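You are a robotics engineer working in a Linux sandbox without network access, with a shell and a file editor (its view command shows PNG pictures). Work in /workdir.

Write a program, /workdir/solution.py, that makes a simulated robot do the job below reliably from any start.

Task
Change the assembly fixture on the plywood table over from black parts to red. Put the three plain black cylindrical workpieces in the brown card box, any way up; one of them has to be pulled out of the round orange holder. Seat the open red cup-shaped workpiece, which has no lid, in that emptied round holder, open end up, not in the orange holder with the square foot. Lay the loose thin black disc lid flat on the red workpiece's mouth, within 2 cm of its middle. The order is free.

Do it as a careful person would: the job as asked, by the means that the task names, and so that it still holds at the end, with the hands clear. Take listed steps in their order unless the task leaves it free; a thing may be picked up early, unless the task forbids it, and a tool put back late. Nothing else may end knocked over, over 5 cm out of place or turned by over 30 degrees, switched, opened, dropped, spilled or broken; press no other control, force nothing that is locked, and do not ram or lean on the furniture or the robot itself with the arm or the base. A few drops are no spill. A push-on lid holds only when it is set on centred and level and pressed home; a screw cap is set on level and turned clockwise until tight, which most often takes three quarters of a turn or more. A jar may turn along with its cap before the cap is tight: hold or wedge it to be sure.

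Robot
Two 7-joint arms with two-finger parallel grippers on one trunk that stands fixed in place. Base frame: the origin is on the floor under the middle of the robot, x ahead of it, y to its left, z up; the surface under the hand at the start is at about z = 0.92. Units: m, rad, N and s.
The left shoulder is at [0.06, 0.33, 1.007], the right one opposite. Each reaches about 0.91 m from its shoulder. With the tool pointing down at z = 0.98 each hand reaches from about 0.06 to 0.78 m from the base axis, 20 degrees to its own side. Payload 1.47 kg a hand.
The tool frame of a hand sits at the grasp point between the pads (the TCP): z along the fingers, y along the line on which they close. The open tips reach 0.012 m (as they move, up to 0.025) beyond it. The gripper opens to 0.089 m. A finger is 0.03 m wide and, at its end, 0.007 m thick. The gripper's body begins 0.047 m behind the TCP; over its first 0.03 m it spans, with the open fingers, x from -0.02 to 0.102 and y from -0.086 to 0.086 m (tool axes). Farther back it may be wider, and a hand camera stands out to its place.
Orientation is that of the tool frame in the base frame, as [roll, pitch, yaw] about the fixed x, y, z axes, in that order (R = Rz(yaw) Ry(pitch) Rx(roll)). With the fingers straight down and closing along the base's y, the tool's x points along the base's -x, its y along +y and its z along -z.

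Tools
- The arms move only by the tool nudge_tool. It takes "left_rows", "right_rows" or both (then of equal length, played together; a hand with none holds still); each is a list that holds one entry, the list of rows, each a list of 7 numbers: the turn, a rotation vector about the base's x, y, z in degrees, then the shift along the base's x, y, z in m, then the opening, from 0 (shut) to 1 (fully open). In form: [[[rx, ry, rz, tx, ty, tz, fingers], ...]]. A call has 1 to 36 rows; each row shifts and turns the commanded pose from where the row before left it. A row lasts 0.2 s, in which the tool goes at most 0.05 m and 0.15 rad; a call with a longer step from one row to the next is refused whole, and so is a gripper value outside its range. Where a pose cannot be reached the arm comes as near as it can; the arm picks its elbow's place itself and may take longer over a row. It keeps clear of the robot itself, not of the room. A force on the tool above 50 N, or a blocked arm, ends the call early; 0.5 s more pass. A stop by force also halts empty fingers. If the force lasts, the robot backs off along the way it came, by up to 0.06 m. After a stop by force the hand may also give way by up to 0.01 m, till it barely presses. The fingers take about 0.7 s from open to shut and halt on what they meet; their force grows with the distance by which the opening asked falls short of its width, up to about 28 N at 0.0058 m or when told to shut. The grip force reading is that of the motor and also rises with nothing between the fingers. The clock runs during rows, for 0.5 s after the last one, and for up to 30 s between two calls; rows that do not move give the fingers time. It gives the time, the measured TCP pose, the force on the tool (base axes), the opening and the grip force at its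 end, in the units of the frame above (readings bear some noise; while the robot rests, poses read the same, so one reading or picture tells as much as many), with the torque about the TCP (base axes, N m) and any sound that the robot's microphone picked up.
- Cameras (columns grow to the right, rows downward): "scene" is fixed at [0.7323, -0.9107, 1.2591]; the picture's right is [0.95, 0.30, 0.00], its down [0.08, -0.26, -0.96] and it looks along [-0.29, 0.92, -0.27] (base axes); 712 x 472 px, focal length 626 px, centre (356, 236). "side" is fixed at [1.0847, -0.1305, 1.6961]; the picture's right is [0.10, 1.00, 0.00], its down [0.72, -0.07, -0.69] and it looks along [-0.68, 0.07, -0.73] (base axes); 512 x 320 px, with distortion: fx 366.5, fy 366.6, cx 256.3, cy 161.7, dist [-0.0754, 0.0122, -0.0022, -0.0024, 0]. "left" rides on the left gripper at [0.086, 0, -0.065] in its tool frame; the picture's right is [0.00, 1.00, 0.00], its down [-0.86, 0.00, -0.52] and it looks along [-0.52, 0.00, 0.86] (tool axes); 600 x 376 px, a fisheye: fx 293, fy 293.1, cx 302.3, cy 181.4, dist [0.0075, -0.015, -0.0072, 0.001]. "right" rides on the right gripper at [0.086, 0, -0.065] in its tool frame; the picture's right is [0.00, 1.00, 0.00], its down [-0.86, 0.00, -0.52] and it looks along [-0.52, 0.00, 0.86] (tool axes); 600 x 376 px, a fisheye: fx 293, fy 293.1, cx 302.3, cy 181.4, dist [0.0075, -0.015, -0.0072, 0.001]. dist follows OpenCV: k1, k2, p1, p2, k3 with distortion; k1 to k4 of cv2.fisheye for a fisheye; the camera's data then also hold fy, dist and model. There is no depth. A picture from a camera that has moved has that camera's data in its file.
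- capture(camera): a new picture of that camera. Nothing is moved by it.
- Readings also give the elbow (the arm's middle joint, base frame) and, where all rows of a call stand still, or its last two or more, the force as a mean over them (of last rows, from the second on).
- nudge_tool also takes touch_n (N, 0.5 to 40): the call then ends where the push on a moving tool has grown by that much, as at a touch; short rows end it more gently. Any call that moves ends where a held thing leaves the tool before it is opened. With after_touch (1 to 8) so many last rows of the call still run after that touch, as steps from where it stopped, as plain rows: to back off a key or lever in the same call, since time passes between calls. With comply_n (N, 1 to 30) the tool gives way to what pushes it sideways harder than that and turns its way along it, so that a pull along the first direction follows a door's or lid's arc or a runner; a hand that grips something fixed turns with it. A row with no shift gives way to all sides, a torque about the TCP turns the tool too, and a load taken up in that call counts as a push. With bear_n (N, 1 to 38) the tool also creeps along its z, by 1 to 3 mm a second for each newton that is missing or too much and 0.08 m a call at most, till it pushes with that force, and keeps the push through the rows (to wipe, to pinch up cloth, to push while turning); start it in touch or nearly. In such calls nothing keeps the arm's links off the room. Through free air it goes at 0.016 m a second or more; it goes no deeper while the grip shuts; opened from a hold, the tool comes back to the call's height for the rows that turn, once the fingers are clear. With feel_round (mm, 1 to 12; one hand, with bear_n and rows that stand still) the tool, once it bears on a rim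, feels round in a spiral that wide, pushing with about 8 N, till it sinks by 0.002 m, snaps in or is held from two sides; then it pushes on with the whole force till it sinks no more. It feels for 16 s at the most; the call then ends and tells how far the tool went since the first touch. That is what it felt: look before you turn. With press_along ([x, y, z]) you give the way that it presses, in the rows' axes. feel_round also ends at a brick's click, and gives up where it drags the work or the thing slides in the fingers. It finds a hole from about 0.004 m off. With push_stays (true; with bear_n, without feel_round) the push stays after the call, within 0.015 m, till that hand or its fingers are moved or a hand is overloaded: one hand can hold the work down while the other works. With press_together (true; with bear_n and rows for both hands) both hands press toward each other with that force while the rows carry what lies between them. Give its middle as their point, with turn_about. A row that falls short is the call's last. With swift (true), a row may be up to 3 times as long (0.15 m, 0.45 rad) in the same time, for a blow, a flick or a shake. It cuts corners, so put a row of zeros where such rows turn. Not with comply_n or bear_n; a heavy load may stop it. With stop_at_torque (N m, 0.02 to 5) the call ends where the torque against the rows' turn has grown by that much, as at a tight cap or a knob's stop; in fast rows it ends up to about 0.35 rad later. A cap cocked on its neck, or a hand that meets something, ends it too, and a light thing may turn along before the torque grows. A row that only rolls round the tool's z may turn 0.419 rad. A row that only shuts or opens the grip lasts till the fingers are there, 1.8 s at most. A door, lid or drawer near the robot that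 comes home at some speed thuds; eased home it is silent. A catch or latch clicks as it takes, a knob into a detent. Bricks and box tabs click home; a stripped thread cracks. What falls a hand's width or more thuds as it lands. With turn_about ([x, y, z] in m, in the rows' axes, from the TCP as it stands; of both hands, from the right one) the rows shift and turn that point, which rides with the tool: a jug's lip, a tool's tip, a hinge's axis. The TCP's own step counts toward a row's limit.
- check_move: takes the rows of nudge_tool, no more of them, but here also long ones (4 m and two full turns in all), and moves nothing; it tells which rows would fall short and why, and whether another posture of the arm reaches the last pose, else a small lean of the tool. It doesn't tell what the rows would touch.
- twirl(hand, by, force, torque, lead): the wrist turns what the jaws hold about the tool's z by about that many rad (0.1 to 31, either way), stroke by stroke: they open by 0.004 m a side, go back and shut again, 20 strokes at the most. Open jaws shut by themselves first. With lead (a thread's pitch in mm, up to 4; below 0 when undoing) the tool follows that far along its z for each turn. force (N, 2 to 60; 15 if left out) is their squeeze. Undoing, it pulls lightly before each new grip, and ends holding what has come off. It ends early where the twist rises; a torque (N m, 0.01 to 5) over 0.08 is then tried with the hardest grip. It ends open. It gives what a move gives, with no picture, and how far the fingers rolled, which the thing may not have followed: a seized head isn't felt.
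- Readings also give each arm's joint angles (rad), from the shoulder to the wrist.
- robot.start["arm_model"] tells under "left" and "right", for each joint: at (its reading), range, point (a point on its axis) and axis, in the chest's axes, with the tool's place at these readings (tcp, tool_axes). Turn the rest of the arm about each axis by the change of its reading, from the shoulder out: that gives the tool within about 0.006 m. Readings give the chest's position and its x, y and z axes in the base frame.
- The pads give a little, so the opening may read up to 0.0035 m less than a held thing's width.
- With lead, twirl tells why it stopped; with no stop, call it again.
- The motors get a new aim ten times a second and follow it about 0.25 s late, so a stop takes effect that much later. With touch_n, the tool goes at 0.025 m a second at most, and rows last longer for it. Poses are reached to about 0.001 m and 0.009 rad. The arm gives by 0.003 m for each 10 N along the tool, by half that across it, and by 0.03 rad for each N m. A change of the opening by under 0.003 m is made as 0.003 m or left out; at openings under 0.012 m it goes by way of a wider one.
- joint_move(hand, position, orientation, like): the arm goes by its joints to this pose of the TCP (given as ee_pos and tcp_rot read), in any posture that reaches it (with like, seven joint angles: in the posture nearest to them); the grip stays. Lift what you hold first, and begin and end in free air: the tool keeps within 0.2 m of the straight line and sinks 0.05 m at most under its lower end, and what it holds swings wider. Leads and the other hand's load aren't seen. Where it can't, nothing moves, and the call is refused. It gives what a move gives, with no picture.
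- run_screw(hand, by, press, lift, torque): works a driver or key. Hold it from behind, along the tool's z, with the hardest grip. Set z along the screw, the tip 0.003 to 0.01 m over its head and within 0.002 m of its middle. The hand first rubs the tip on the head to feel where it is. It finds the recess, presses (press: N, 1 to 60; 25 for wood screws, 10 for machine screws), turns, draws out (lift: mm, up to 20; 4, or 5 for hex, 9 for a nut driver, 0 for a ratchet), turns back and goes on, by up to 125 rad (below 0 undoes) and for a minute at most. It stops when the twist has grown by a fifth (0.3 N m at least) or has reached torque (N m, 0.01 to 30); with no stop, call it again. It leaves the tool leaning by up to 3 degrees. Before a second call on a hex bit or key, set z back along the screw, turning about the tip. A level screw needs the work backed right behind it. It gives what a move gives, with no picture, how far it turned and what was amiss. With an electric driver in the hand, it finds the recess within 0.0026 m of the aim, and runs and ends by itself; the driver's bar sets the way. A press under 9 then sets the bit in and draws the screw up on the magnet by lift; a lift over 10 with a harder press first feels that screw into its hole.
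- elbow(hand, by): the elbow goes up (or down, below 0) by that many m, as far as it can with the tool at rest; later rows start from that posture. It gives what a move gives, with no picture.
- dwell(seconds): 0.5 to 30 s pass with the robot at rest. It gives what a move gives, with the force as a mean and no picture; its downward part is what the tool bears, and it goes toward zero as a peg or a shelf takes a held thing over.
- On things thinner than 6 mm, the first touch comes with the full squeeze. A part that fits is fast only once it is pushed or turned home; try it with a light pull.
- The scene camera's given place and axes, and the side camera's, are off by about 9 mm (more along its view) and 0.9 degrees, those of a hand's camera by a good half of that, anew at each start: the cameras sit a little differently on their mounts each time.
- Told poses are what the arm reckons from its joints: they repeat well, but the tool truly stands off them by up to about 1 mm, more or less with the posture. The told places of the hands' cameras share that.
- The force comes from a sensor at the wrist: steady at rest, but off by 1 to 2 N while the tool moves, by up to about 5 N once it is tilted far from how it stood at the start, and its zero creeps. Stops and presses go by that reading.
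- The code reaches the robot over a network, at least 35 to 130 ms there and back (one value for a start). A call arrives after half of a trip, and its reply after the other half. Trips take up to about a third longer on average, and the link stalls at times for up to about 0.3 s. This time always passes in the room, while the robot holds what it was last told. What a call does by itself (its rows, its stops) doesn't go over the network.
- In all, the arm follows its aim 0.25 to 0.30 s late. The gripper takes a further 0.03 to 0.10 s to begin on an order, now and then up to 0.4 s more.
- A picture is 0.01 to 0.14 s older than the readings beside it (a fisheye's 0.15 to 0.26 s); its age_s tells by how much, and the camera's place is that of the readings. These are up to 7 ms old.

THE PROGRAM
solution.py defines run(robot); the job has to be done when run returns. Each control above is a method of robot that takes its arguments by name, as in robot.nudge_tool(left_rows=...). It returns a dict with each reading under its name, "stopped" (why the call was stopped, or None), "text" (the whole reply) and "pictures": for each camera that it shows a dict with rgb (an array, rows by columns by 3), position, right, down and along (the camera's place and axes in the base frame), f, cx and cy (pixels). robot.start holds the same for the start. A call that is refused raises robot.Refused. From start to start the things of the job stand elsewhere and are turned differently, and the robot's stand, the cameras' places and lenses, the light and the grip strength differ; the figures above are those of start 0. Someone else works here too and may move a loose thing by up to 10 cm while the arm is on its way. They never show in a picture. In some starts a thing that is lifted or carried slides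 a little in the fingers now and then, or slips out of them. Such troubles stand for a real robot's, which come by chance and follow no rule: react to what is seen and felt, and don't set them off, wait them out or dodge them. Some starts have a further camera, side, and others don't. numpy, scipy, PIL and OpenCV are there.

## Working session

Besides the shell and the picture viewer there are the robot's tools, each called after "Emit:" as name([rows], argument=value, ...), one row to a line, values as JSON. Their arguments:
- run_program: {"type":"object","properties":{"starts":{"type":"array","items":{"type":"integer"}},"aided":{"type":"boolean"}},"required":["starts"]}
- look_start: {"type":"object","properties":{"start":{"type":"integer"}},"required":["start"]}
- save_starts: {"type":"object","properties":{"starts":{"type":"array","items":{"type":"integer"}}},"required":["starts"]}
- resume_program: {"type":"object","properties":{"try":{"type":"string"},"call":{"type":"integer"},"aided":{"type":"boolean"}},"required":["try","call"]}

Start 0 reads:
t: 0.0
left_ee_pos: [0.3864, 0.0629, 1.1742]
left_tcp_rot: [3.14, 0.0, -3.14]
left_ft_force: [0.0, 0.0, 0.0]
left_ft_torque: [0.0, 0.0, 0.0]
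left_finger_gap: 0.0889
left_grip_force: 0.0
left_joint angles: [0.625, -0.127, 0.054, 1.581, 0.007, 1.689, -2.461]
left_elbow: [0.07, 0.3189, 1.3039]
right_ee_pos: [0.3305, -0.2102, 1.2065]
right_tcp_rot: [3.14, 0.0, 3.141]
right_ft_force: [0.0, 0.0, 0.0]
right_ft_torque: [0.0, 0.0, 0.0]
right_finger_gap: 0.0889
right_grip_force: 0.0
right_joint angles: [1.21, -0.586, -0.454, 1.789, -0.257, 1.88, -2.396]
right_elbow: [0.0382, -0.4528, 1.277]
chest position: [0.0, -0.0001, 1.007]
chest axes: [[1.0, 0.0, 0.0], [0.0, 1.0, 0.0], [0.0, 0.0, 1.0]]
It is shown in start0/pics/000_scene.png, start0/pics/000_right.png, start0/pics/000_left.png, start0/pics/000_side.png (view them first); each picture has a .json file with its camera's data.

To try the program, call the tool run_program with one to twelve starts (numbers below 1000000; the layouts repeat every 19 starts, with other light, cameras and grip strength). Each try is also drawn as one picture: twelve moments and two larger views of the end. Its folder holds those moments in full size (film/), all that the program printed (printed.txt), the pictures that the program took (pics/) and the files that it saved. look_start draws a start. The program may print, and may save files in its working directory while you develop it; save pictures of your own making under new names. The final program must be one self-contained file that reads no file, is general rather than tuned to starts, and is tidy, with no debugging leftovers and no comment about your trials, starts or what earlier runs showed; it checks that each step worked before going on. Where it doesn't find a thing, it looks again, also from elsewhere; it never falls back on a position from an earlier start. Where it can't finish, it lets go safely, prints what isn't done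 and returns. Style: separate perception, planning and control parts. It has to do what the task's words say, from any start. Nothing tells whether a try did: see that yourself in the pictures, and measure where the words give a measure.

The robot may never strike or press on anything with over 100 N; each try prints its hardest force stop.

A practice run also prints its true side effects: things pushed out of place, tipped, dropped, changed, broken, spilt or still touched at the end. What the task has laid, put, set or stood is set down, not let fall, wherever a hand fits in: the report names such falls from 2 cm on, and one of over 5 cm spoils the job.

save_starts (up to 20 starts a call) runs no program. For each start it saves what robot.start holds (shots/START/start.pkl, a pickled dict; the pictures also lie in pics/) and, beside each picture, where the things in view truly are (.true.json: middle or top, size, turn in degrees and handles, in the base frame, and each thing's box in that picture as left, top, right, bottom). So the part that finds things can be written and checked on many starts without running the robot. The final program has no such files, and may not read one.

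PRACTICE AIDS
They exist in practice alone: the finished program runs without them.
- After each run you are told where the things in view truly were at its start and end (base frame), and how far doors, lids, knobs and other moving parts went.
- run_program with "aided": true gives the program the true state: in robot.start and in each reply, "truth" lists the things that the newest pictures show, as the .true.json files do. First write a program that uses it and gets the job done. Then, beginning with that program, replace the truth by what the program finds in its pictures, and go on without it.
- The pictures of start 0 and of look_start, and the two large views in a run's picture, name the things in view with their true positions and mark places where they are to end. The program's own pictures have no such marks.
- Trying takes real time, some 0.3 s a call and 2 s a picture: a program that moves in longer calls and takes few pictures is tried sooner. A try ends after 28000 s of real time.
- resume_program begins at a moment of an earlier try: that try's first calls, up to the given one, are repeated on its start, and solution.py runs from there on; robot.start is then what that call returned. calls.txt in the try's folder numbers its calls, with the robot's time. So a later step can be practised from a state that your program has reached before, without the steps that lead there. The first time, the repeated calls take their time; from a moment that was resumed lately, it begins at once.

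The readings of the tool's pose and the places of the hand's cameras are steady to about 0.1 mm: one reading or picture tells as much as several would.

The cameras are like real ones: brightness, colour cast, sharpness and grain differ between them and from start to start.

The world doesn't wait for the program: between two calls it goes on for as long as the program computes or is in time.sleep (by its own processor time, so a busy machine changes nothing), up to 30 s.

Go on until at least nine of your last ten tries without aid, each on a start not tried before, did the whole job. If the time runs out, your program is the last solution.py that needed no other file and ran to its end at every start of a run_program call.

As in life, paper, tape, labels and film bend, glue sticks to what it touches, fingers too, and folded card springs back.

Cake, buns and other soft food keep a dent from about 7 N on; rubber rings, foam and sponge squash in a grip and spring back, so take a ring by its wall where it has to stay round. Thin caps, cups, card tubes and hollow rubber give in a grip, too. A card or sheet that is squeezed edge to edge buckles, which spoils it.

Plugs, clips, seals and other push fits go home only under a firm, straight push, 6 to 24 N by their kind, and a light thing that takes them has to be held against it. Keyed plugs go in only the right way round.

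```bash
cd /workdir && ls -laR . | head -50 && cat start0/pics/*.json; nproc; python3 -c "import cv2, scipy, numpy; print(cv2.__version__, scipy.__version__, numpy.__version__)"; python3 --version
```

```text
.:
total 16
drwxr-xr-x  4 agent agent 4096 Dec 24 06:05 .
drwxr-xr-x 22 root  root  4096 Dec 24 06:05 ..
drwxr-xr-x  2 agent agent 4096 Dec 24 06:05 pics
drwxr-xr-x  3 agent agent 4096 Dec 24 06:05 start0

./pics:
total 8
drwxr-xr-x 2 agent agent 4096 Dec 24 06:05 .
drwxr-xr-x 4 agent agent 4096 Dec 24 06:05 ..

./start0:
total 12
drwxr-xr-x 3 agent agent 4096 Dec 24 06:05 .
drwxr-xr-x 4 agent agent 4096 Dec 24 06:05 ..
drwxr-xr-x 2 agent agent 4096 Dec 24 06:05 pics

./start0/pics:
total 1400
drwxr-xr-x 2 agent agent   4096 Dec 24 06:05 .
drwxr-xr-x 3 agent agent   4096 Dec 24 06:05 ..
-rw-r--r-- 1 agent agent    271 Jan  1  1970 000_left.json
-rw-r--r-- 1 agent agent 325875 Jan  1  1970 000_left.png
-rw-r--r-- 1 agent agent    271 Jan  1  1970 000_right.json
-rw-r--r-- 1 agent agent 292440 Jan  1  1970 000_right.png
-rw-r--r-- 1 agent agent    196 Jan  1  1970 000_scene.json
-rw-r--r-- 1 agent agent 510753 Jan  1  1970 000_scene.png
-rw-r--r-- 1 agent agent    278 Jan  1  1970 000_side.json
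-rw-r--r-- 1 agent agent 271664 Jan  1  1970 000_side.png
{"position": [0.3014, 0.0612, 1.2392], "right": [-0.0008, 1.0, 0.0014], "down": [0.8563, -0.0001, 0.5165], "along": [0.5165, 0.0016, -0.8563], "f": 293.0, "cx": 302.3, "cy": 181.4, "fy": 293.1, "dist": [0.0075, -0.015, -0.0072, 0.001], "model": "fisheye", "age_s": 0.158}{"position": [0.2442, -0.2105, 1.2726], "right": [0.0007, 1.0, 0.0009], "down": [0.8557, -0.0011, 0.5175], "along": [0.5175, 0.0003, -0.8557], "f": 293.0, "cx": 302.3, "cy": 181.4, "fy": 293.1, "dist": [0.0075, -0.015, -0.0072, 0.001], "model": "fisheye", "age_s": 0.222}{"position": [0.7323, -0.9107, 1.2591], "right": [0.9548, 0.2972, 0.0], "down": [0.0795, -0.2555, -0.9635], "along": [-0.2864, 0.92, -0.2676], "f": 626.5, "cx": 356.0, "cy": 236.0, "age_s": 0.052}{"position": [1.0847, -0.1305, 1.6961], "right": [0.0967, 0.9953, 0.0], "down": [0.7229, -0.0702, -0.6874], "along": [-0.6842, 0.0665, -0.7263], "f": 366.5, "cx": 256.3, "cy": 161.7, "fy": 366.6, "dist": [-0.0754, 0.0122, -0.0022, -0.0024, 0], "model": "radial", "age_s": 0.078}2
4.12.0 1.16.1 2.3.5
Python 3.13.15
```

View /workdir/start0/pics/000_scene.png

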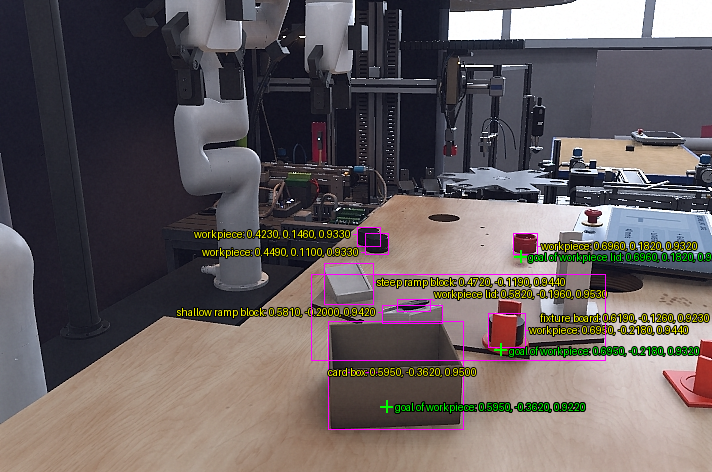

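View /workdir/start0/pics/000_right.png

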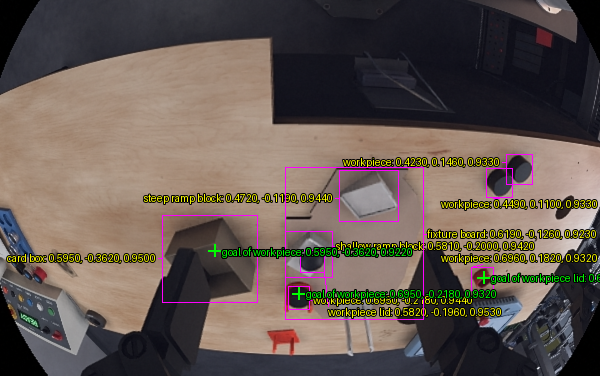

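View /workdir/start0/pics/000_left.png

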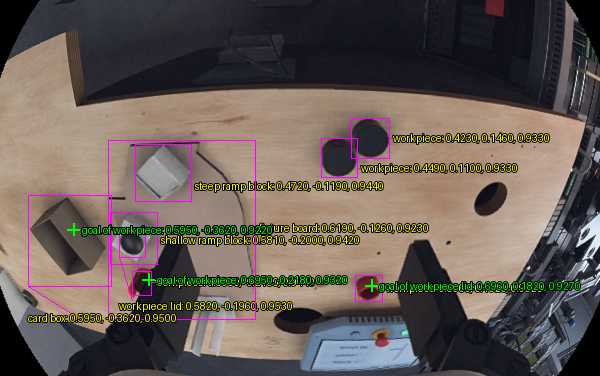

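View /workdir/start0/pics/000_side.png

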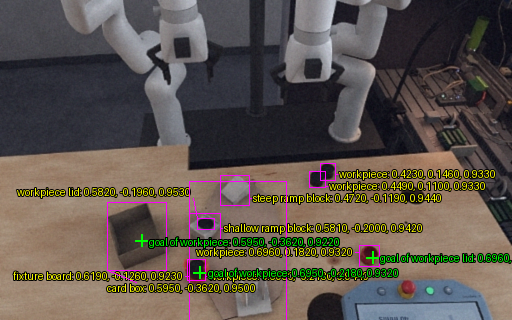

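Emit:
save_starts(starts=[0,1,2,3,4,5,6,7,8,9,10,11,12,13,14,15,16,17,18])

```text
shots/0: start.pkl, pics/000_scene.true.json, pics/000_right.true.json, pics/000_left.true.json, pics/000_side.true.json
shots/1: start.pkl, pics/000_scene.true.json, pics/000_right.true.json, pics/000_left.true.json, pics/000_side.true.json
shots/2: start.pkl, pics/000_scene.true.json, pics/000_right.true.json, pics/000_left.true.json, pics/000_side.true.json
shots/3: start.pkl, pics/000_scene.true.json, pics/000_right.true.json, pics/000_left.true.json, pics/000_side.true.json
shots/4: start.pkl, pics/000_scene.true.json, pics/000_right.true.json, pics/000_left.true.json, pics/000_side.true.json
shots/5: start.pkl, pics/000_scene.true.json, pics/000_right.true.json, pics/000_left.true.json, pics/000_side.true.json
shots/6: start.pkl, pics/000_scene.true.json, pics/000_right.true.json, pics/000_left.true.json, pics/000_side.true.json
shots/7: start.pkl, pics/000_scene.true.json, pics/000_right.true.json, pics/000_left.true.json, pics/000_side.true.json
shots/8: start.pkl, pics/000_scene.true.json, pics/000_right.true.json, pics/000_left.true.json, pics/000_side.true.json
shots/9: start.pkl, pics/000_scene.true.json, pics/000_right.true.json, pics/000_left.true.json, pics/000_side.true.json
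shots/10: start.pkl, pics/000_scene.true.json, pics/000_right.true.json, pics/000_left.true.json, pics/000_side.true.json
shots/11: start.pkl, pics/000_scene.true.json, pics/000_right.true.json, pics/000_left.true.json, pics/000_side.true.json
shots/12: start.pkl, pics/000_scene.true.json, pics/000_right.true.json, pics/000_left.true.json, pics/000_side.true.json
shots/13: start.pkl, pics/000_scene.true.json, pics/000_right.true.json, pics/000_left.true.json, pics/000_side.true.json
shots/14: start.pkl, pics/000_scene.true.json, pics/000_right.true.json, pics/000_left.true.json, pics/000_side.true.json
shots/15: start.pkl, pics/000_scene.true.json, pics/000_right.true.json, pics/000_left.true.json, pics/000_side.true.json
shots/16: start.pkl, pics/000_scene.true.json, pics/000_right.true.json, pics/000_left.true.json, pics/000_side.true.json
shots/17: start.pkl, pics/000_scene.true.json, pics/000_right.true.json, pics/000_left.true.json, pics/000_side.true.json
shots/18: start.pkl, pics/000_scene.true.json, pics/000_right.true.json, pics/000_left.true.json, pics/000_side.true.json
```

```bash
cd /workdir && ls shots/0 shots/0/pics; cat shots/0/pics/000_scene.true.json; echo; python3 -c "
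import pickle
d=pickle.load(open('shots/0/start.pkl','rb'))
for k,v in d.items():
    if k=='pictures':
        for c,p in v.items():
            print(c,{a:(b if a!='rgb' else b.shape) for a,b in p.items()})
    else: print(k,repr(v))
"
```

```text
shots/0:
pics
start.pkl

shots/0/pics:
000_left.json
000_left.png
000_left.true.json
000_right.json
000_right.png
000_right.true.json
000_scene.json
000_scene.png
000_scene.true.json
000_side.json
000_side.png
000_side.true.json
{"time_s": 0.0, "things": [{"name": "workpiece", "centre": [0.423, 0.146, 0.933], "size": [0.04, 0.04, 0.025], "yaw": 0.0, "tilt": 180, "foot_top_z": [0.92, 0.945], "box": [357, 227, 380, 246]}, {"name": "card box", "top": [0.595, -0.362, 0.922], "size": [0.11, 0.09], "yaw": 21.0}, {"name": "workpiece", "centre": [0.449, 0.11, 0.933], "size": [0.04, 0.04, 0.025], "yaw": 50.0, "tilt": 180, "foot_top_z": [0.92, 0.945], "box": [365, 233, 388, 254]}, {"name": "workpiece", "centre": [0.695, -0.218, 0.944], "size": [0.04, 0.04, 0.025], "yaw": 0.0, "tilt": 180, "foot_top_z": [0.932, 0.957], "box": [488, 313, 525, 347]}, {"name": "workpiece", "centre": [0.696, 0.182, 0.932], "size": [0.04, 0.04, 0.025], "yaw": -99.0, "tilt": 0, "foot_top_z": [0.92, 0.945], "box": [513, 233, 537, 254]}, {"name": "round holder", "top": [0.695, -0.218, 0.932], "size": [0.041, 0.041], "yaw": 0.0}, {"name": "workpiece lid", "centre": [0.582, -0.196, 0.953], "size": [0.04, 0.04, 0.007], "yaw": 140.0, "tilt": 19, "foot_top_z": [0.943, 0.963], "box": [397, 299, 430, 311]}, {"name": "steep ramp block", "centre": [0.472, -0.119, 0.944], "size": [0.062, 0.052, 0.036], "yaw": -52.0, "tilt": 0, "foot_top_z": [0.926, 0.962], "box": [324, 263, 373, 304]}, {"name": "shallow ramp block", "centre": [0.581, -0.2, 0.942], "size": [0.058, 0.05,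 0.033], "yaw": 140.0, "tilt": 0, "foot_top_z": [0.926, 0.959], "box": [382, 305, 442, 323]}, {"name": "fixture board", "centre": [0.619, -0.126, 0.923], "size": [0.374, 0.222, 0.006], "yaw": 0.0, "tilt": 0, "foot_top_z": [0.92, 0.926], "box": [311, 274, 605, 360]}, {"name": "card box", "centre": [0.595, -0.362, 0.95], "size": [0.12, 0.1, 0.06], "yaw": 21.0, "tilt": 0, "foot_top_z": [0.92, 0.98], "box": [328, 321, 463, 429]}]}
stopped None
text 't: 0.0\nleft_ee_pos: [0.3864, 0.0629, 1.1742]\nleft_tcp_rot: [3.14, 0.0, -3.14]\nleft_ft_force: [0.0, 0.0, 0.0]\nleft_ft_torque: [0.0, 0.0, 0.0]\nleft_finger_gap: 0.0889\nleft_grip_force: 0.0\nleft_joint angles: [0.625, -0.127, 0.054, 1.581, 0.007, 1.689, -2.461]\nleft_elbow: [0.07, 0.3189, 1.3039]\nright_ee_pos: [0.3305, -0.2102, 1.2065]\nright_tcp_rot: [3.14, 0.0, 3.141]\nright_ft_force: [0.0, 0.0, 0.0]\nright_ft_torque: [0.0, 0.0, 0.0]\nright_finger_gap: 0.0889\nright_grip_force: 0.0\nright_joint angles: [1.21, -0.586, -0.454, 1.789, -0.257, 1.88, -2.396]\nright_elbow: [0.0382, -0.4528, 1.277]\nchest position: [0.0, -0.0001, 1.007]\nchest axes: [[1.0, 0.0, 0.0], [0.0, 1.0, 0.0], [0.0, 0.0, 1.0]]'
t 0.0
left_ee_pos [0.3864, 0.0629, 1.1742]
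left_tcp_rot [3.14, 0.0, -3.14]
left_ft_force [0.0, 0.0, 0.0]
left_ft_torque [0.0, 0.0, 0.0]
left_finger_gap 0.0889
left_grip_force 0.0
left_joint angles [0.625, -0.127, 0.054, 1.581, 0.007, 1.689, -2.461]
left_elbow [0.07, 0.3189, 1.3039]
right_ee_pos [0.3305, -0.2102, 1.2065]
right_tcp_rot [3.14, 0.0, 3.141]
right_ft_force [0.0, 0.0, 0.0]
right_ft_torque [0.0, 0.0, 0.0]
right_finger_gap 0.0889
right_grip_force 0.0
right_joint angles [1.21, -0.586, -0.454, 1.789, -0.257, 1.88, -2.396]
right_elbow [0.0382, -0.4528, 1.277]
chest position [0.0, -0.0001, 1.007]
chest axes [[1.0, 0.0, 0.0], [0.0, 1.0, 0.0], [0.0, 0.0, 1.0]]
scene {'position': array([ 0.7323, -0.9107,  1.2591]), 'right': array([0.9548, 0.2972, 0.    ]), 'down': array([ 0.0795, -0.2555, -0.9635]), 'along': array([-0.2864,  0.92  , -0.2676]), 'f': 626.5, 'cx': 356.0, 'cy': 236.0, 'age_s': 0.052, 'rgb': (472, 712, 3)}
right {'position': array([ 0.2442, -0.2105,  1.2726]), 'right': array([7.e-04, 1.e+00, 9.e-04]), 'down': array([ 0.8557, -0.0011,  0.5175]), 'along': array([ 5.175e-01,  3.000e-04, -8.557e-01]), 'f': 293.0, 'cx': 302.3, 'cy': 181.4, 'fy': 293.1, 'dist': array([ 0.0075, -0.015 , -0.0072,  0.001 ]), 'model': 'fisheye', 'age_s': 0.222, 'rgb': (376, 600, 3)}
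left {'position': array([0.3014, 0.0612, 1.2392]), 'right': array([-8.0e-04,  1.0e+00,  1.4e-03]), 'down': array([ 8.563e-01, -1.000e-04,  5.165e-01]), 'along': array([ 0.5165,  0.0016, -0.8563]), 'f': 293.0, 'cx': 302.3, 'cy': 181.4, 'fy': 293.1, 'dist': array([ 0.0075, -0.015 , -0.0072,  0.001 ]), 'model': 'fisheye', 'age_s': 0.158, 'rgb': (376, 600, 3)}
side {'position': array([ 1.0847, -0.1305,  1.6961]), 'right': array([0.0967, 0.9953, 0.    ]), 'down': array([ 0.7229, -0.0702, -0.6874]), 'along': array([-0.6842,  0.0665, -0.7263]), 'f': 366.5, 'cx': 256.3, 'cy': 161.7, 'fy': 366.6, 'dist': array([-0.0754,  0.0122, -0.0022, -0.0024,  0.    ]), 'model': 'radial', 'age_s': 0.078, 'rgb': (320, 512, 3)}
arm_model {'left': {'at': [0.62553, -0.12741, 0.05428, 1.58162, 0.00646, 1.68861, -2.46039], 'range': [[-3.05433, 3.05433], [-2.02458, 2.05949], [-3.05433, 3.05433], [-0.05236, 3.15905], [-3.05433, 3.05433], [-1.65806, 3.10669], [-3.05433, 3.05433]], 'point': [[0.06, 0.33, 0.0], [0.06, 0.33, 0.0], [0.0298, 0.3518, 0.2906], [0.0703, 0.3191, 0.2973], [0.3274, 0.1103, 0.4141], [0.3274, 0.1103, 0.4141], [0.3864, 0.0627, 0.317]], 'axis': [[0.0, 0.0, -1.0], [0.5855, 0.8106, 0.0], [0.1031, -0.0744, -0.9919], [0.6283, 0.7779, 0.0069], [-0.7722, 0.6247, -0.1162], [0.6289, 0.7775, 0.0005], [0.0008, -0.0012, 1.0]], 'slides': [False, False, False, False, False, False, False], 'tcp': [0.3863, 0.0628, 0.1672], 'tool_axes': [[-1.0, -0.0011, 0.0008], [-0.0011, 1.0, 0.0012], [-0.0008, 0.0012, -1.0]]}, 'right': {'at': [1.20986, -0.58573, -0.45344, 1.78844, -0.25639, 1.88007, -2.39651], 'range': [[-3.05433, 3.05433], [-2.02458, 2.05949], [-3.05433, 3.05433], [-0.05236, 3.15905], [-3.05433, 3.05433], [-1.65806, 3.10669], [-3.05433, 3.05433]], 'point': [[0.06, -0.33, 0.0], [0.06, -0.33, 0.0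], [0.0028, -0.4815, 0.2442], [0.0382, -0.4529, 0.2702], [0.2746, -0.262, 0.4462], [0.2746, -0.262, 0.4462], [0.3306, -0.2104, 0.3493]], 'axis': [[0.0, 0.0, 1.0], [-0.9356, 0.3531, 0.0], [-0.1952, -0.5172, 0.8333], [-0.7122, 0.6589, 0.2421], [0.7005, 0.645, 0.3053], [-0.6775, 0.7355, 0.0006], [0.0003, 0.0011, -1.0]], 'slides': [False, False, False, False, False, False, False], 'tcp': [0.3306, -0.2102, 0.1995], 'tool_axes': [[-1.0, 0.0006, -0.0003], [0.0006, 1.0, 0.0011], [0.0003, 0.0011, -1.0]]}}
```

```bash
cd /workdir && cat > lay.py <<'E'
import json,glob,pickle,sys
for s in (range(19) if len(sys.argv)<2 else map(int,sys.argv[1:])):
    seen={}
    for f in sorted(glob.glob(f'shots/{s}/pics/*.true.json')):
        for t in json.load(open(f))['things']:
            k=(t['name'],tuple(t.get('centre',t.get('top'))))
            seen.setdefault(k,(t,[]))[1].append(f.split('_')[1].split('.')[0])
    d=pickle.load(open(f'shots/{s}/start.pkl','rb'))
    print('==',s,list(d['pictures']),d['left_ee_pos'],d['right_ee_pos'],d['chest position'],d['chest axes'][0], d['pictures']['scene']['position'])
    for k,(t,c) in sorted(seen.items()):
        print('   ',k[0],k[1],t['size'],t['yaw'],t.get('tilt'),t.get('foot_top_z'),''.join(x[:2] for x in c))
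E
python3 lay.py
```

```text
== 0 ['scene', 'right', 'left', 'side'] [0.3864, 0.0629, 1.1742] [0.3305, -0.2102, 1.2065] [0.0, -0.0001, 1.007] [1.0, 0.0, 0.0] [ 0.7323 -0.9107  1.2591]
    card box (0.595, -0.362, 0.922) [0.11, 0.09] 21.0 None None leriscsi
    card box (0.595, -0.362, 0.95) [0.12, 0.1, 0.06] 21.0 0 [0.92, 0.98] leriscsi
    fixture board (0.619, -0.126, 0.923) [0.374, 0.222, 0.006] 0.0 0 [0.92, 0.926] leriscsi
    round holder (0.695, -0.218, 0.932) [0.041, 0.041] 0.0 None None leriscsi
    shallow ramp block (0.581, -0.2, 0.942) [0.058, 0.05, 0.033] 140.0 0 [0.926, 0.959] leriscsi
    steep ramp block (0.472, -0.119, 0.944) [0.062, 0.052, 0.036] -52.0 0 [0.926, 0.962] leriscsi
    workpiece (0.423, 0.146, 0.933) [0.04, 0.04, 0.025] 0.0 180 [0.92, 0.945] leriscsi
    workpiece (0.449, 0.11, 0.933) [0.04, 0.04, 0.025] 50.0 180 [0.92, 0.945] leriscsi
    workpiece (0.695, -0.218, 0.944) [0.04, 0.04, 0.025] 0.0 180 [0.932, 0.957] leriscsi
    workpiece (0.696, 0.182, 0.932) [0.04, 0.04, 0.025] -99.0 0 [0.92, 0.945] leriscsi
    workpiece lid (0.582, -0.196, 0.953) [0.04, 0.04, 0.007] 140.0 19 [0.943, 0.963] leriscsi
== 1 ['scene', 'right', 'left', 'side'] [0.3612, 0.1495, 1.2556] [0.3327, -0.2076, 1.2369] [0.0001, -0.0, 1.007] [1.0, 0.0, 0.0] [ 0.8821 -1.0758  1.3569]
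    card box (0.545, -0.312, 0.922) [0.11, 0.09] 21.0 None None leriscsi
    card box (0.545, -0.312, 0.95) [0.12, 0.1, 0.06] 21.0 0 [0.92, 0.98] leriscsi
    fixture board (0.569, -0.076, 0.923) [0.374, 0.222, 0.006] 0.0 0 [0.92, 0.926] leriscsi
    round holder (0.645, -0.168, 0.932) [0.041, 0.041] 0.0 None None leriscsi
    round holder (0.645, -0.168, 0.949) [0.052, 0.052, 0.046] 4.0 0 [0.926, 0.972] leriscsi
    shallow ramp block (0.531, -0.15, 0.942) [0.058, 0.05, 0.033] 140.0 0 [0.926, 0.959] leriscsi
    steep ramp block (0.422, -0.069, 0.944) [0.062, 0.052, 0.036] -52.0 0 [0.926, 0.962] leriscsi
    workpiece (0.373, 0.196, 0.933) [0.04, 0.04, 0.025] 0.0 180 [0.92, 0.945] leriscsi
    workpiece (0.399, 0.16, 0.933) [0.04, 0.04, 0.025] 50.0 180 [0.92, 0.945] leriscsi
    workpiece (0.487, 0.321, 0.932) [0.04, 0.04, 0.025] 166.0 0 [0.92, 0.945] leriscsi
    workpiece (0.645, -0.168, 0.944) [0.04, 0.04, 0.025] 0.0 180 [0.932, 0.957] leriscsi
    workpiece lid (0.532, -0.146, 0.953) [0.04, 0.04, 0.007] 140.0 19 [0.943, 0.963] leriscsi
== 2 ['scene', 'right', 'left', 'side'] [0.3724, 0.1218, 1.1975] [0.3279, -0.2143, 1.1671] [0.0001, 0.0, 1.0069] [1.0, 0.0, 0.0] [0.5824 0.7419 1.3833]
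    card box (0.595, -0.312, 0.922) [0.11, 0.09] 21.0 None None leriscsi
    card box (0.595, -0.312, 0.95) [0.12, 0.1, 0.06] 21.0 0 [0.92, 0.98] leriscsi
    fixture board (0.619, -0.076, 0.923) [0.374, 0.222, 0.006] 0.0 0 [0.92, 0.926] leriscsi
    round holder (0.695, -0.168, 0.932) [0.041, 0.041] 0.0 None None leriscsi
    round holder (0.695, -0.168, 0.949) [0.052, 0.052, 0.046] 4.0 0 [0.926, 0.972] leriscsi
    shallow ramp block (0.581, -0.15, 0.942) [0.058, 0.05, 0.033] 140.0 0 [0.926, 0.959] leriscsi
    steep ramp block (0.472, -0.069, 0.944) [0.062, 0.052, 0.036] -52.0 0 [0.926, 0.962] leriscsi
    workpiece (0.423, 0.196, 0.933) [0.04, 0.04, 0.025] 0.0 180 [0.92, 0.945] leriscsi
    workpiece (0.449, 0.16, 0.933) [0.04, 0.04, 0.025] 50.0 180 [0.92, 0.945] leriscsi
    workpiece (0.635, 0.241, 0.932) [0.04, 0.04, 0.025] -36.0 0 [0.92, 0.945] leriscsi
    workpiece (0.695, -0.168, 0.944) [0.04, 0.04, 0.025] 0.0 180 [0.932, 0.957] leriscsi
    workpiece lid (0.582, -0.146, 0.953) [0.04, 0.04, 0.007] 140.0 19 [0.943, 0.963] leriscsi
== 3 ['scene', 'right', 'left', 'side'] [0.372, 0.1218, 1.1962] [0.3243, -0.2199, 1.1984] [0.0, 0.0001, 1.0069] [1.0, 0.0, 0.0] [ 1.0557 -1.0553  1.5311]
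    card box (0.595, -0.312, 0.922) [0.11, 0.09] 21.0 None None leriscsi
    card box (0.595, -0.312, 0.95) [0.12, 0.1, 0.06] 21.0 0 [0.92, 0.98] leriscsi
    fixture board (0.619, -0.076, 0.923) [0.374, 0.222, 0.006] 0.0 0 [0.92, 0.926] leriscsi
    round holder (0.695, -0.168, 0.932) [0.041, 0.041] 0.0 None None leriscsi
    shallow ramp block (0.581, -0.15, 0.942) [0.058, 0.05, 0.033] 140.0 0 [0.926, 0.959] leriscsi
    steep ramp block (0.472, -0.069, 0.944) [0.062, 0.052, 0.036] -52.0 0 [0.926, 0.962] leriscsi
    workpiece (0.423, 0.196, 0.933) [0.04, 0.04, 0.025] 0.0 180 [0.92, 0.945] leriscsi
    workpiece (0.449, 0.16, 0.933) [0.04, 0.04, 0.025] 50.0 180 [0.92, 0.945] leriscsi
    workpiece (0.695, -0.168, 0.944) [0.04, 0.04, 0.025] 0.0 180 [0.932, 0.957] leriscsi
    workpiece (0.721, 0.273, 0.932) [0.04, 0.04, 0.025] 146.0 0 [0.92, 0.945] leriscsi
    workpiece lid (0.582, -0.146, 0.953) [0.04, 0.04, 0.007] 140.0 19 [0.943, 0.963] leriscsi
== 4 ['scene', 'right', 'left', 'side'] [0.3799, 0.0938, 1.1688] [0.3251, -0.2178, 1.2038] [0.0001, 0.0002, 1.0071] [1.0, 0.0, 0.0] [ 0.8184 -0.8301  1.2689]
    card box (0.595, -0.362, 0.922) [0.11, 0.09] 21.0 None None leriscsi
    card box (0.595, -0.362, 0.95) [0.12, 0.1, 0.06] 21.0 0 [0.92, 0.98] leriscsi
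    fixture board (0.619, -0.126, 0.923) [0.374, 0.222, 0.006] 0.0 0 [0.92, 0.926] leriscsi
    round holder (0.695, -0.218, 0.932) [0.041, 0.041] 0.0 None None leriscsi
    shallow ramp block (0.581, -0.2, 0.942) [0.058, 0.05, 0.033] 140.0 0 [0.926, 0.959] leriscsi
    steep ramp block (0.472, -0.119, 0.944) [0.062, 0.052, 0.036] -52.0 0 [0.926, 0.962] leriscsi
    workpiece (0.423, 0.146, 0.933) [0.04, 0.04, 0.025] 0.0 180 [0.92, 0.945] leriscsi
    workpiece (0.449, 0.11, 0.933) [0.04, 0.04, 0.025] 50.0 180 [0.92, 0.945] leriscsi
    workpiece (0.475, 0.235, 0.932) [0.04, 0.04, 0.025] -160.0 0 [0.92, 0.945] leriscsi
    workpiece (0.695, -0.218, 0.944) [0.04, 0.04, 0.025] 0.0 180 [0.932, 0.957] leriscsi
    workpiece lid (0.582, -0.196, 0.953) [0.04, 0.04, 0.007] 140.0 19 [0.943, 0.963] leriscsi
== 5 ['scene', 'right', 'left', 'side'] [0.3824, 0.0853, 1.1568] [0.3504, -0.1748, 1.2378] [0.0002, 0.0, 1.0071] [1.0, 0.0, 0.0] [ 1.1593 -0.5958  1.2278]
    card box (0.595, -0.312, 0.922) [0.11, 0.09] 21.0 None None leriscsi
    card box (0.595, -0.312, 0.95) [0.12, 0.1, 0.06] 21.0 0 [0.92, 0.98] leriscsi
    fixture board (0.619, -0.076, 0.923) [0.374, 0.222, 0.006] 0.0 0 [0.92, 0.926] leriscsi
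    round holder (0.695, -0.168, 0.932) [0.041, 0.041] 0.0 None None leriscsi
    shallow ramp block (0.581, -0.15, 0.942) [0.058, 0.05, 0.033] 140.0 0 [0.926, 0.959] leriscsi
    steep ramp block (0.472, -0.069, 0.944) [0.062, 0.052, 0.036] -52.0 0 [0.926, 0.962] leriscsi
    workpiece (0.423, 0.196, 0.933) [0.04, 0.04, 0.025] 0.0 180 [0.92, 0.945] leriscsi
    workpiece (0.449, 0.16, 0.933) [0.04, 0.04, 0.025] 50.0 180 [0.92, 0.945] leriscsi
    workpiece (0.695, -0.168, 0.944) [0.04, 0.04, 0.025] 0.0 180 [0.932, 0.957] leriscsi
    workpiece (0.719, 0.311, 0.932) [0.04, 0.04, 0.025] 11.0 0 [0.92, 0.945] leriscsi
    workpiece lid (0.582, -0.146, 0.953) [0.04, 0.04, 0.007] 140.0 19 [0.943, 0.963] leriscsi
== 6 ['scene', 'right', 'left', 'side'] [0.3796, 0.0963, 1.1666] [0.3375, -0.199, 1.2139] [0.0001, -0.0001, 1.0071] [1.0, 0.0, 0.0] [ 1.0115 -0.6528  1.3391]
    card box (0.595, -0.312, 0.922) [0.11, 0.09] 21.0 None None leriscsi
    card box (0.595, -0.312, 0.95) [0.12, 0.1, 0.06] 21.0 0 [0.92, 0.98] leriscsi
    fixture board (0.619, -0.076, 0.923) [0.374, 0.222, 0.006] 0.0 0 [0.92, 0.926] leriscsi
    round holder (0.695, -0.168, 0.932) [0.041, 0.041] 0.0 None None leriscsi
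    shallow ramp block (0.581, -0.15, 0.942) [0.058, 0.05, 0.033] 140.0 0 [0.926, 0.959] leriscsi
    steep ramp block (0.472, -0.069, 0.944) [0.062, 0.052, 0.036] -52.0 0 [0.926, 0.962] leriscsi
    workpiece (0.423, 0.196, 0.933) [0.04, 0.04, 0.025] 0.0 180 [0.92, 0.945] leriscsi
    workpiece (0.449, 0.16, 0.933) [0.04, 0.04, 0.025] 50.0 180 [0.92, 0.945] leriscsi
    workpiece (0.542, 0.2, 0.932) [0.04, 0.04, 0.025] 35.0 0 [0.92, 0.945] leriscsi
    workpiece (0.695, -0.168, 0.944) [0.04, 0.04, 0.025] 0.0 180 [0.932, 0.957] leriscsi
    workpiece lid (0.582, -0.146, 0.953) [0.04, 0.04, 0.007] 140.0 19 [0.943, 0.963] leriscsi
== 7 ['scene', 'right', 'left', 'side'] [0.3797, 0.095, 1.1631] [0.3374, -0.1995, 1.2587] [-0.0001, -0.0, 1.0071] [1.0, 0.0, 0.0] [ 1.0085 -0.745   1.2473]
    card box (0.595, -0.312, 0.922) [0.11, 0.09] 21.0 None None leriscsi
    card box (0.595, -0.312, 0.95) [0.12, 0.1, 0.06] 21.0 0 [0.92, 0.98] leriscsi
    fixture board (0.619, -0.076, 0.923) [0.374, 0.222, 0.006] 0.0 0 [0.92, 0.926] leriscsi
    round holder (0.695, -0.168, 0.932) [0.041, 0.041] 0.0 None None leriscsi
    shallow ramp block (0.581, -0.15, 0.942) [0.058, 0.05, 0.033] 140.0 0 [0.926, 0.959] leriscsi
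    steep ramp block (0.472, -0.069, 0.944) [0.062, 0.052, 0.036] -52.0 0 [0.926, 0.962] leriscsi
    workpiece (0.423, 0.196, 0.933) [0.04, 0.04, 0.025] 0.0 180 [0.92, 0.945] leriscsi
    workpiece (0.449, 0.16, 0.933) [0.04, 0.04, 0.025] 50.0 180 [0.92, 0.945] leriscsi
    workpiece (0.695, -0.168, 0.944) [0.04, 0.04, 0.025] 0.0 180 [0.932, 0.957] leriscsi
    workpiece (0.726, 0.224, 0.932) [0.04, 0.04, 0.025] 95.0 0 [0.92, 0.945] leriscsi
    workpiece lid (0.582, -0.146, 0.953) [0.04, 0.04, 0.007] 140.0 19 [0.943, 0.963] leriscsi
== 8 ['scene', 'right', 'left', 'side'] [0.3686, 0.1321, 1.1754] [0.3476, -0.1793, 1.2153] [-0.0, -0.0001, 1.0072] [1.0, 0.0, 0.0] [ 1.0334 -0.5395  1.4091]
    card box (0.595, -0.312, 0.922) [0.11, 0.09] 21.0 None None leriscsi
    card box (0.595, -0.312, 0.95) [0.12, 0.1, 0.06] 21.0 0 [0.92, 0.98] leriscsi
    fixture board (0.619, -0.076, 0.923) [0.374, 0.222, 0.006] 0.0 0 [0.92, 0.926] leriscsi
    round holder (0.695, -0.168, 0.932) [0.041, 0.041] 0.0 None None leriscsi
    round holder (0.695, -0.168, 0.949) [0.052, 0.052, 0.046] 4.0 0 [0.926, 0.972] leriscsi
    shallow ramp block (0.581, -0.15, 0.942) [0.058, 0.05, 0.033] 140.0 0 [0.926, 0.959] leriscsi
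    steep ramp block (0.472, -0.069, 0.944) [0.062, 0.052, 0.036] -52.0 0 [0.926, 0.962] leriscsi
    workpiece (0.423, 0.196, 0.933) [0.04, 0.04, 0.025] 0.0 180 [0.92, 0.945] leriscsi
    workpiece (0.449, 0.16, 0.933) [0.04, 0.04, 0.025] 50.0 180 [0.92, 0.945] leriscsi
    workpiece (0.524, 0.331, 0.932) [0.04, 0.04, 0.025] -70.0 0 [0.92, 0.945] leriscsi
    workpiece (0.695, -0.168, 0.944) [0.04, 0.04, 0.025] 0.0 180 [0.932, 0.957] leriscsi
    workpiece lid (0.582, -0.146, 0.953) [0.04, 0.04, 0.007] 140.0 19 [0.943, 0.963] leriscsi
== 9 ['scene', 'right', 'left', 'side'] [0.3073, 0.0921, 1.2466] [0.349, -0.1787, 1.2274] [-0.0, 0.0001, 1.007] [1.0, 0.0, 0.0] [ 0.7423 -0.8567  1.2466]
    card box (0.595, -0.312, 0.922) [0.11, 0.09] 21.0 None None leriscsi
    card box (0.595, -0.312, 0.95) [0.12, 0.1, 0.06] 21.0 0 [0.92, 0.98] leriscsi
    fixture board (0.619, -0.076, 0.923) [0.374, 0.222, 0.006] 0.0 0 [0.92, 0.926] leriscsi
    round holder (0.695, -0.168, 0.932) [0.041, 0.041] 0.0 None None leriscsi
    shallow ramp block (0.581, -0.15, 0.942) [0.058, 0.05, 0.033] 140.0 0 [0.926, 0.959] leriscsi
    steep ramp block (0.472, -0.069, 0.944) [0.062, 0.052, 0.036] -52.0 0 [0.926, 0.962] leriscsi
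    workpiece (0.423, 0.196, 0.933) [0.04, 0.04, 0.025] 0.0 180 [0.92, 0.945] leriscsi
    workpiece (0.449, 0.16, 0.933) [0.04, 0.04, 0.025] 50.0 180 [0.92, 0.945] leriscsi
    workpiece (0.656, 0.196, 0.932) [0.04, 0.04, 0.025] -33.0 0 [0.92, 0.945] leriscsi
    workpiece (0.695, -0.168, 0.944) [0.04, 0.04, 0.025] 0.0 180 [0.932, 0.957] leriscsi
    workpiece lid (0.582, -0.146, 0.953) [0.04, 0.04, 0.007] 140.0 19 [0.943, 0.963] leriscsi
== 10 ['scene', 'right', 'left', 'side'] [0.3811, 0.0906, 1.2263] [0.3493, -0.1768, 1.237] [-0.0, 0.0, 1.007] [1.0, 0.0, 0.0] [0.8587 0.755  1.2954]
    card box (0.595, -0.312, 0.922) [0.11, 0.09] 21.0 None None leriscsi
    card box (0.595, -0.312, 0.95) [0.12, 0.1, 0.06] 21.0 0 [0.92, 0.98] leriscsi
    fixture board (0.619, -0.076, 0.923) [0.374, 0.222, 0.006] 0.0 0 [0.92, 0.926] leriscsi
    round holder (0.695, -0.168, 0.932) [0.041, 0.041] 0.0 None None leriscsi
    shallow ramp block (0.581, -0.15, 0.942) [0.058, 0.05, 0.033] 140.0 0 [0.926, 0.959] leriscsi
    steep ramp block (0.472, -0.069, 0.944) [0.062, 0.052, 0.036] -52.0 0 [0.926, 0.962] leriscsi
    workpiece (0.423, 0.196, 0.933) [0.04, 0.04, 0.025] 0.0 180 [0.92, 0.945] leriscsi
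    workpiece (0.449, 0.16, 0.933) [0.04, 0.04, 0.025] 50.0 180 [0.92, 0.945] leriscsi
    workpiece (0.681, 0.301, 0.932) [0.04, 0.04, 0.025] 32.0 0 [0.92, 0.945] leriscsi
    workpiece (0.695, -0.168, 0.944) [0.04, 0.04, 0.025] 0.0 180 [0.932, 0.957] leriscsi
    workpiece lid (0.582, -0.146, 0.953) [0.04, 0.04, 0.007] 140.0 19 [0.943, 0.963] leriscsi
== 11 ['scene', 'right', 'left', 'side'] [0.382, 0.0855, 1.2239] [0.3231, -0.2209, 1.1975] [0.0, 0.0, 1.0071] [1.0, 0.0, 0.0] [ 0.7095 -0.8382  1.3711]
    card box (0.595, -0.362, 0.922) [0.11, 0.09] 21.0 None None leriscsi
    card box (0.595, -0.362, 0.95) [0.12, 0.1, 0.06] 21.0 0 [0.92, 0.98] leriscsi
    fixture board (0.619, -0.126, 0.923) [0.374, 0.222, 0.006] 0.0 0 [0.92, 0.926] leriscsi
    round holder (0.695, -0.218, 0.932) [0.041, 0.041] 0.0 None None leriscsi
    shallow ramp block (0.581, -0.2, 0.942) [0.058, 0.05, 0.033] 140.0 0 [0.926, 0.959] leriscsi
    steep ramp block (0.472, -0.119, 0.944) [0.062, 0.052, 0.036] -52.0 0 [0.926, 0.962] leriscsi
    workpiece (0.423, 0.146, 0.933) [0.04, 0.04, 0.025] 0.0 180 [0.92, 0.945] leriscsi
    workpiece (0.449, 0.11, 0.933) [0.04, 0.04, 0.025] 50.0 180 [0.92, 0.945] leriscsi
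    workpiece (0.601, 0.316, 0.932) [0.04, 0.04, 0.025] -125.0 0 [0.92, 0.945] leriscsi
    workpiece (0.695, -0.218, 0.944) [0.04, 0.04, 0.025] 0.0 180 [0.932, 0.957] leriscsi
    workpiece lid (0.582, -0.196, 0.953) [0.04, 0.04, 0.007] 140.0 19 [0.943, 0.963] leriscsi
== 12 ['scene', 'right', 'left', 'side'] [0.3785, 0.1016, 1.2238] [0.3603, -0.1528, 1.1842] [-0.0001, 0.0002, 1.0068] [1.0, 0.0, 0.0] [ 0.7879 -0.8097  1.3679]
    card box (0.595, -0.312, 0.922) [0.11, 0.09] 21.0 None None leriscsi
    card box (0.595, -0.312, 0.95) [0.12, 0.1, 0.06] 21.0 0 [0.92, 0.98] leriscsi
    fixture board (0.619, -0.076, 0.923) [0.374, 0.222, 0.006] 0.0 0 [0.92, 0.926] leriscsi
    round holder (0.695, -0.168, 0.932) [0.041, 0.041] 0.0 None None leriscsi
    round holder (0.695, -0.168, 0.949) [0.052, 0.052, 0.046] 4.0 0 [0.926, 0.972] leriscsi
    shallow ramp block (0.581, -0.15, 0.942) [0.058, 0.05, 0.033] 140.0 0 [0.926, 0.959] leriscsi
    steep ramp block (0.472, -0.069, 0.944) [0.062, 0.052, 0.036] -52.0 0 [0.926, 0.962] leriscsi
    workpiece (0.423, 0.196, 0.933) [0.04, 0.04, 0.025] 0.0 180 [0.92, 0.945] leriscsi
    workpiece (0.449, 0.16, 0.933) [0.04, 0.04, 0.025] 50.0 180 [0.92, 0.945] leriscsi
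    workpiece (0.686, 0.343, 0.932) [0.04, 0.04, 0.025] 4.0 0 [0.92, 0.945] leriscsi
    workpiece (0.695, -0.168, 0.944) [0.04, 0.04, 0.025] 0.0 180 [0.932, 0.957] leriscsi
    workpiece lid (0.582, -0.146, 0.953) [0.04, 0.04, 0.007] 140.0 19 [0.943, 0.963] leriscsi
== 13 ['scene', 'right', 'left', 'side'] [0.3803, 0.0944, 1.1783] [0.3487, -0.1796, 1.2035] [0.0002, -0.0, 1.0071] [1.0, 0.0, 0.0] [0.7956 0.6531 1.374 ]
    card box (0.545, -0.312, 0.922) [0.11, 0.09] 21.0 None None leriscsi
    card box (0.545, -0.312, 0.95) [0.12, 0.1, 0.06] 21.0 0 [0.92, 0.98] leriscsi
    fixture board (0.569, -0.076, 0.923) [0.374, 0.222, 0.006] 0.0 0 [0.92, 0.926] leriscsi
    lid magazine (0.717, -0.05, 0.978) [0.072, 0.072, 0.104] 3.0 0 [0.926, 1.03] leriscsi
    round holder (0.645, -0.168, 0.932) [0.041, 0.041] 0.0 None None leriscsi
    round holder (0.645, -0.168, 0.949) [0.052, 0.052, 0.046] 4.0 0 [0.926, 0.972] leriscsi
    shallow ramp block (0.531, -0.15, 0.942) [0.058, 0.05, 0.033] 140.0 0 [0.926, 0.959] leriscsi
    steep ramp block (0.422, -0.069, 0.944) [0.062, 0.052, 0.036] -52.0 0 [0.926, 0.962] leriscsiTraceback (most recent call last):
  File "/workdir/lay.py", line 11, in <module>
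    print('   ',k[0],k[1],t['size'],t['yaw'],t.get('tilt'),t.get('foot_top_z'),''.join(x[:2] for x in c))
                          ~^^^^^^^^
KeyError: 'size'
```

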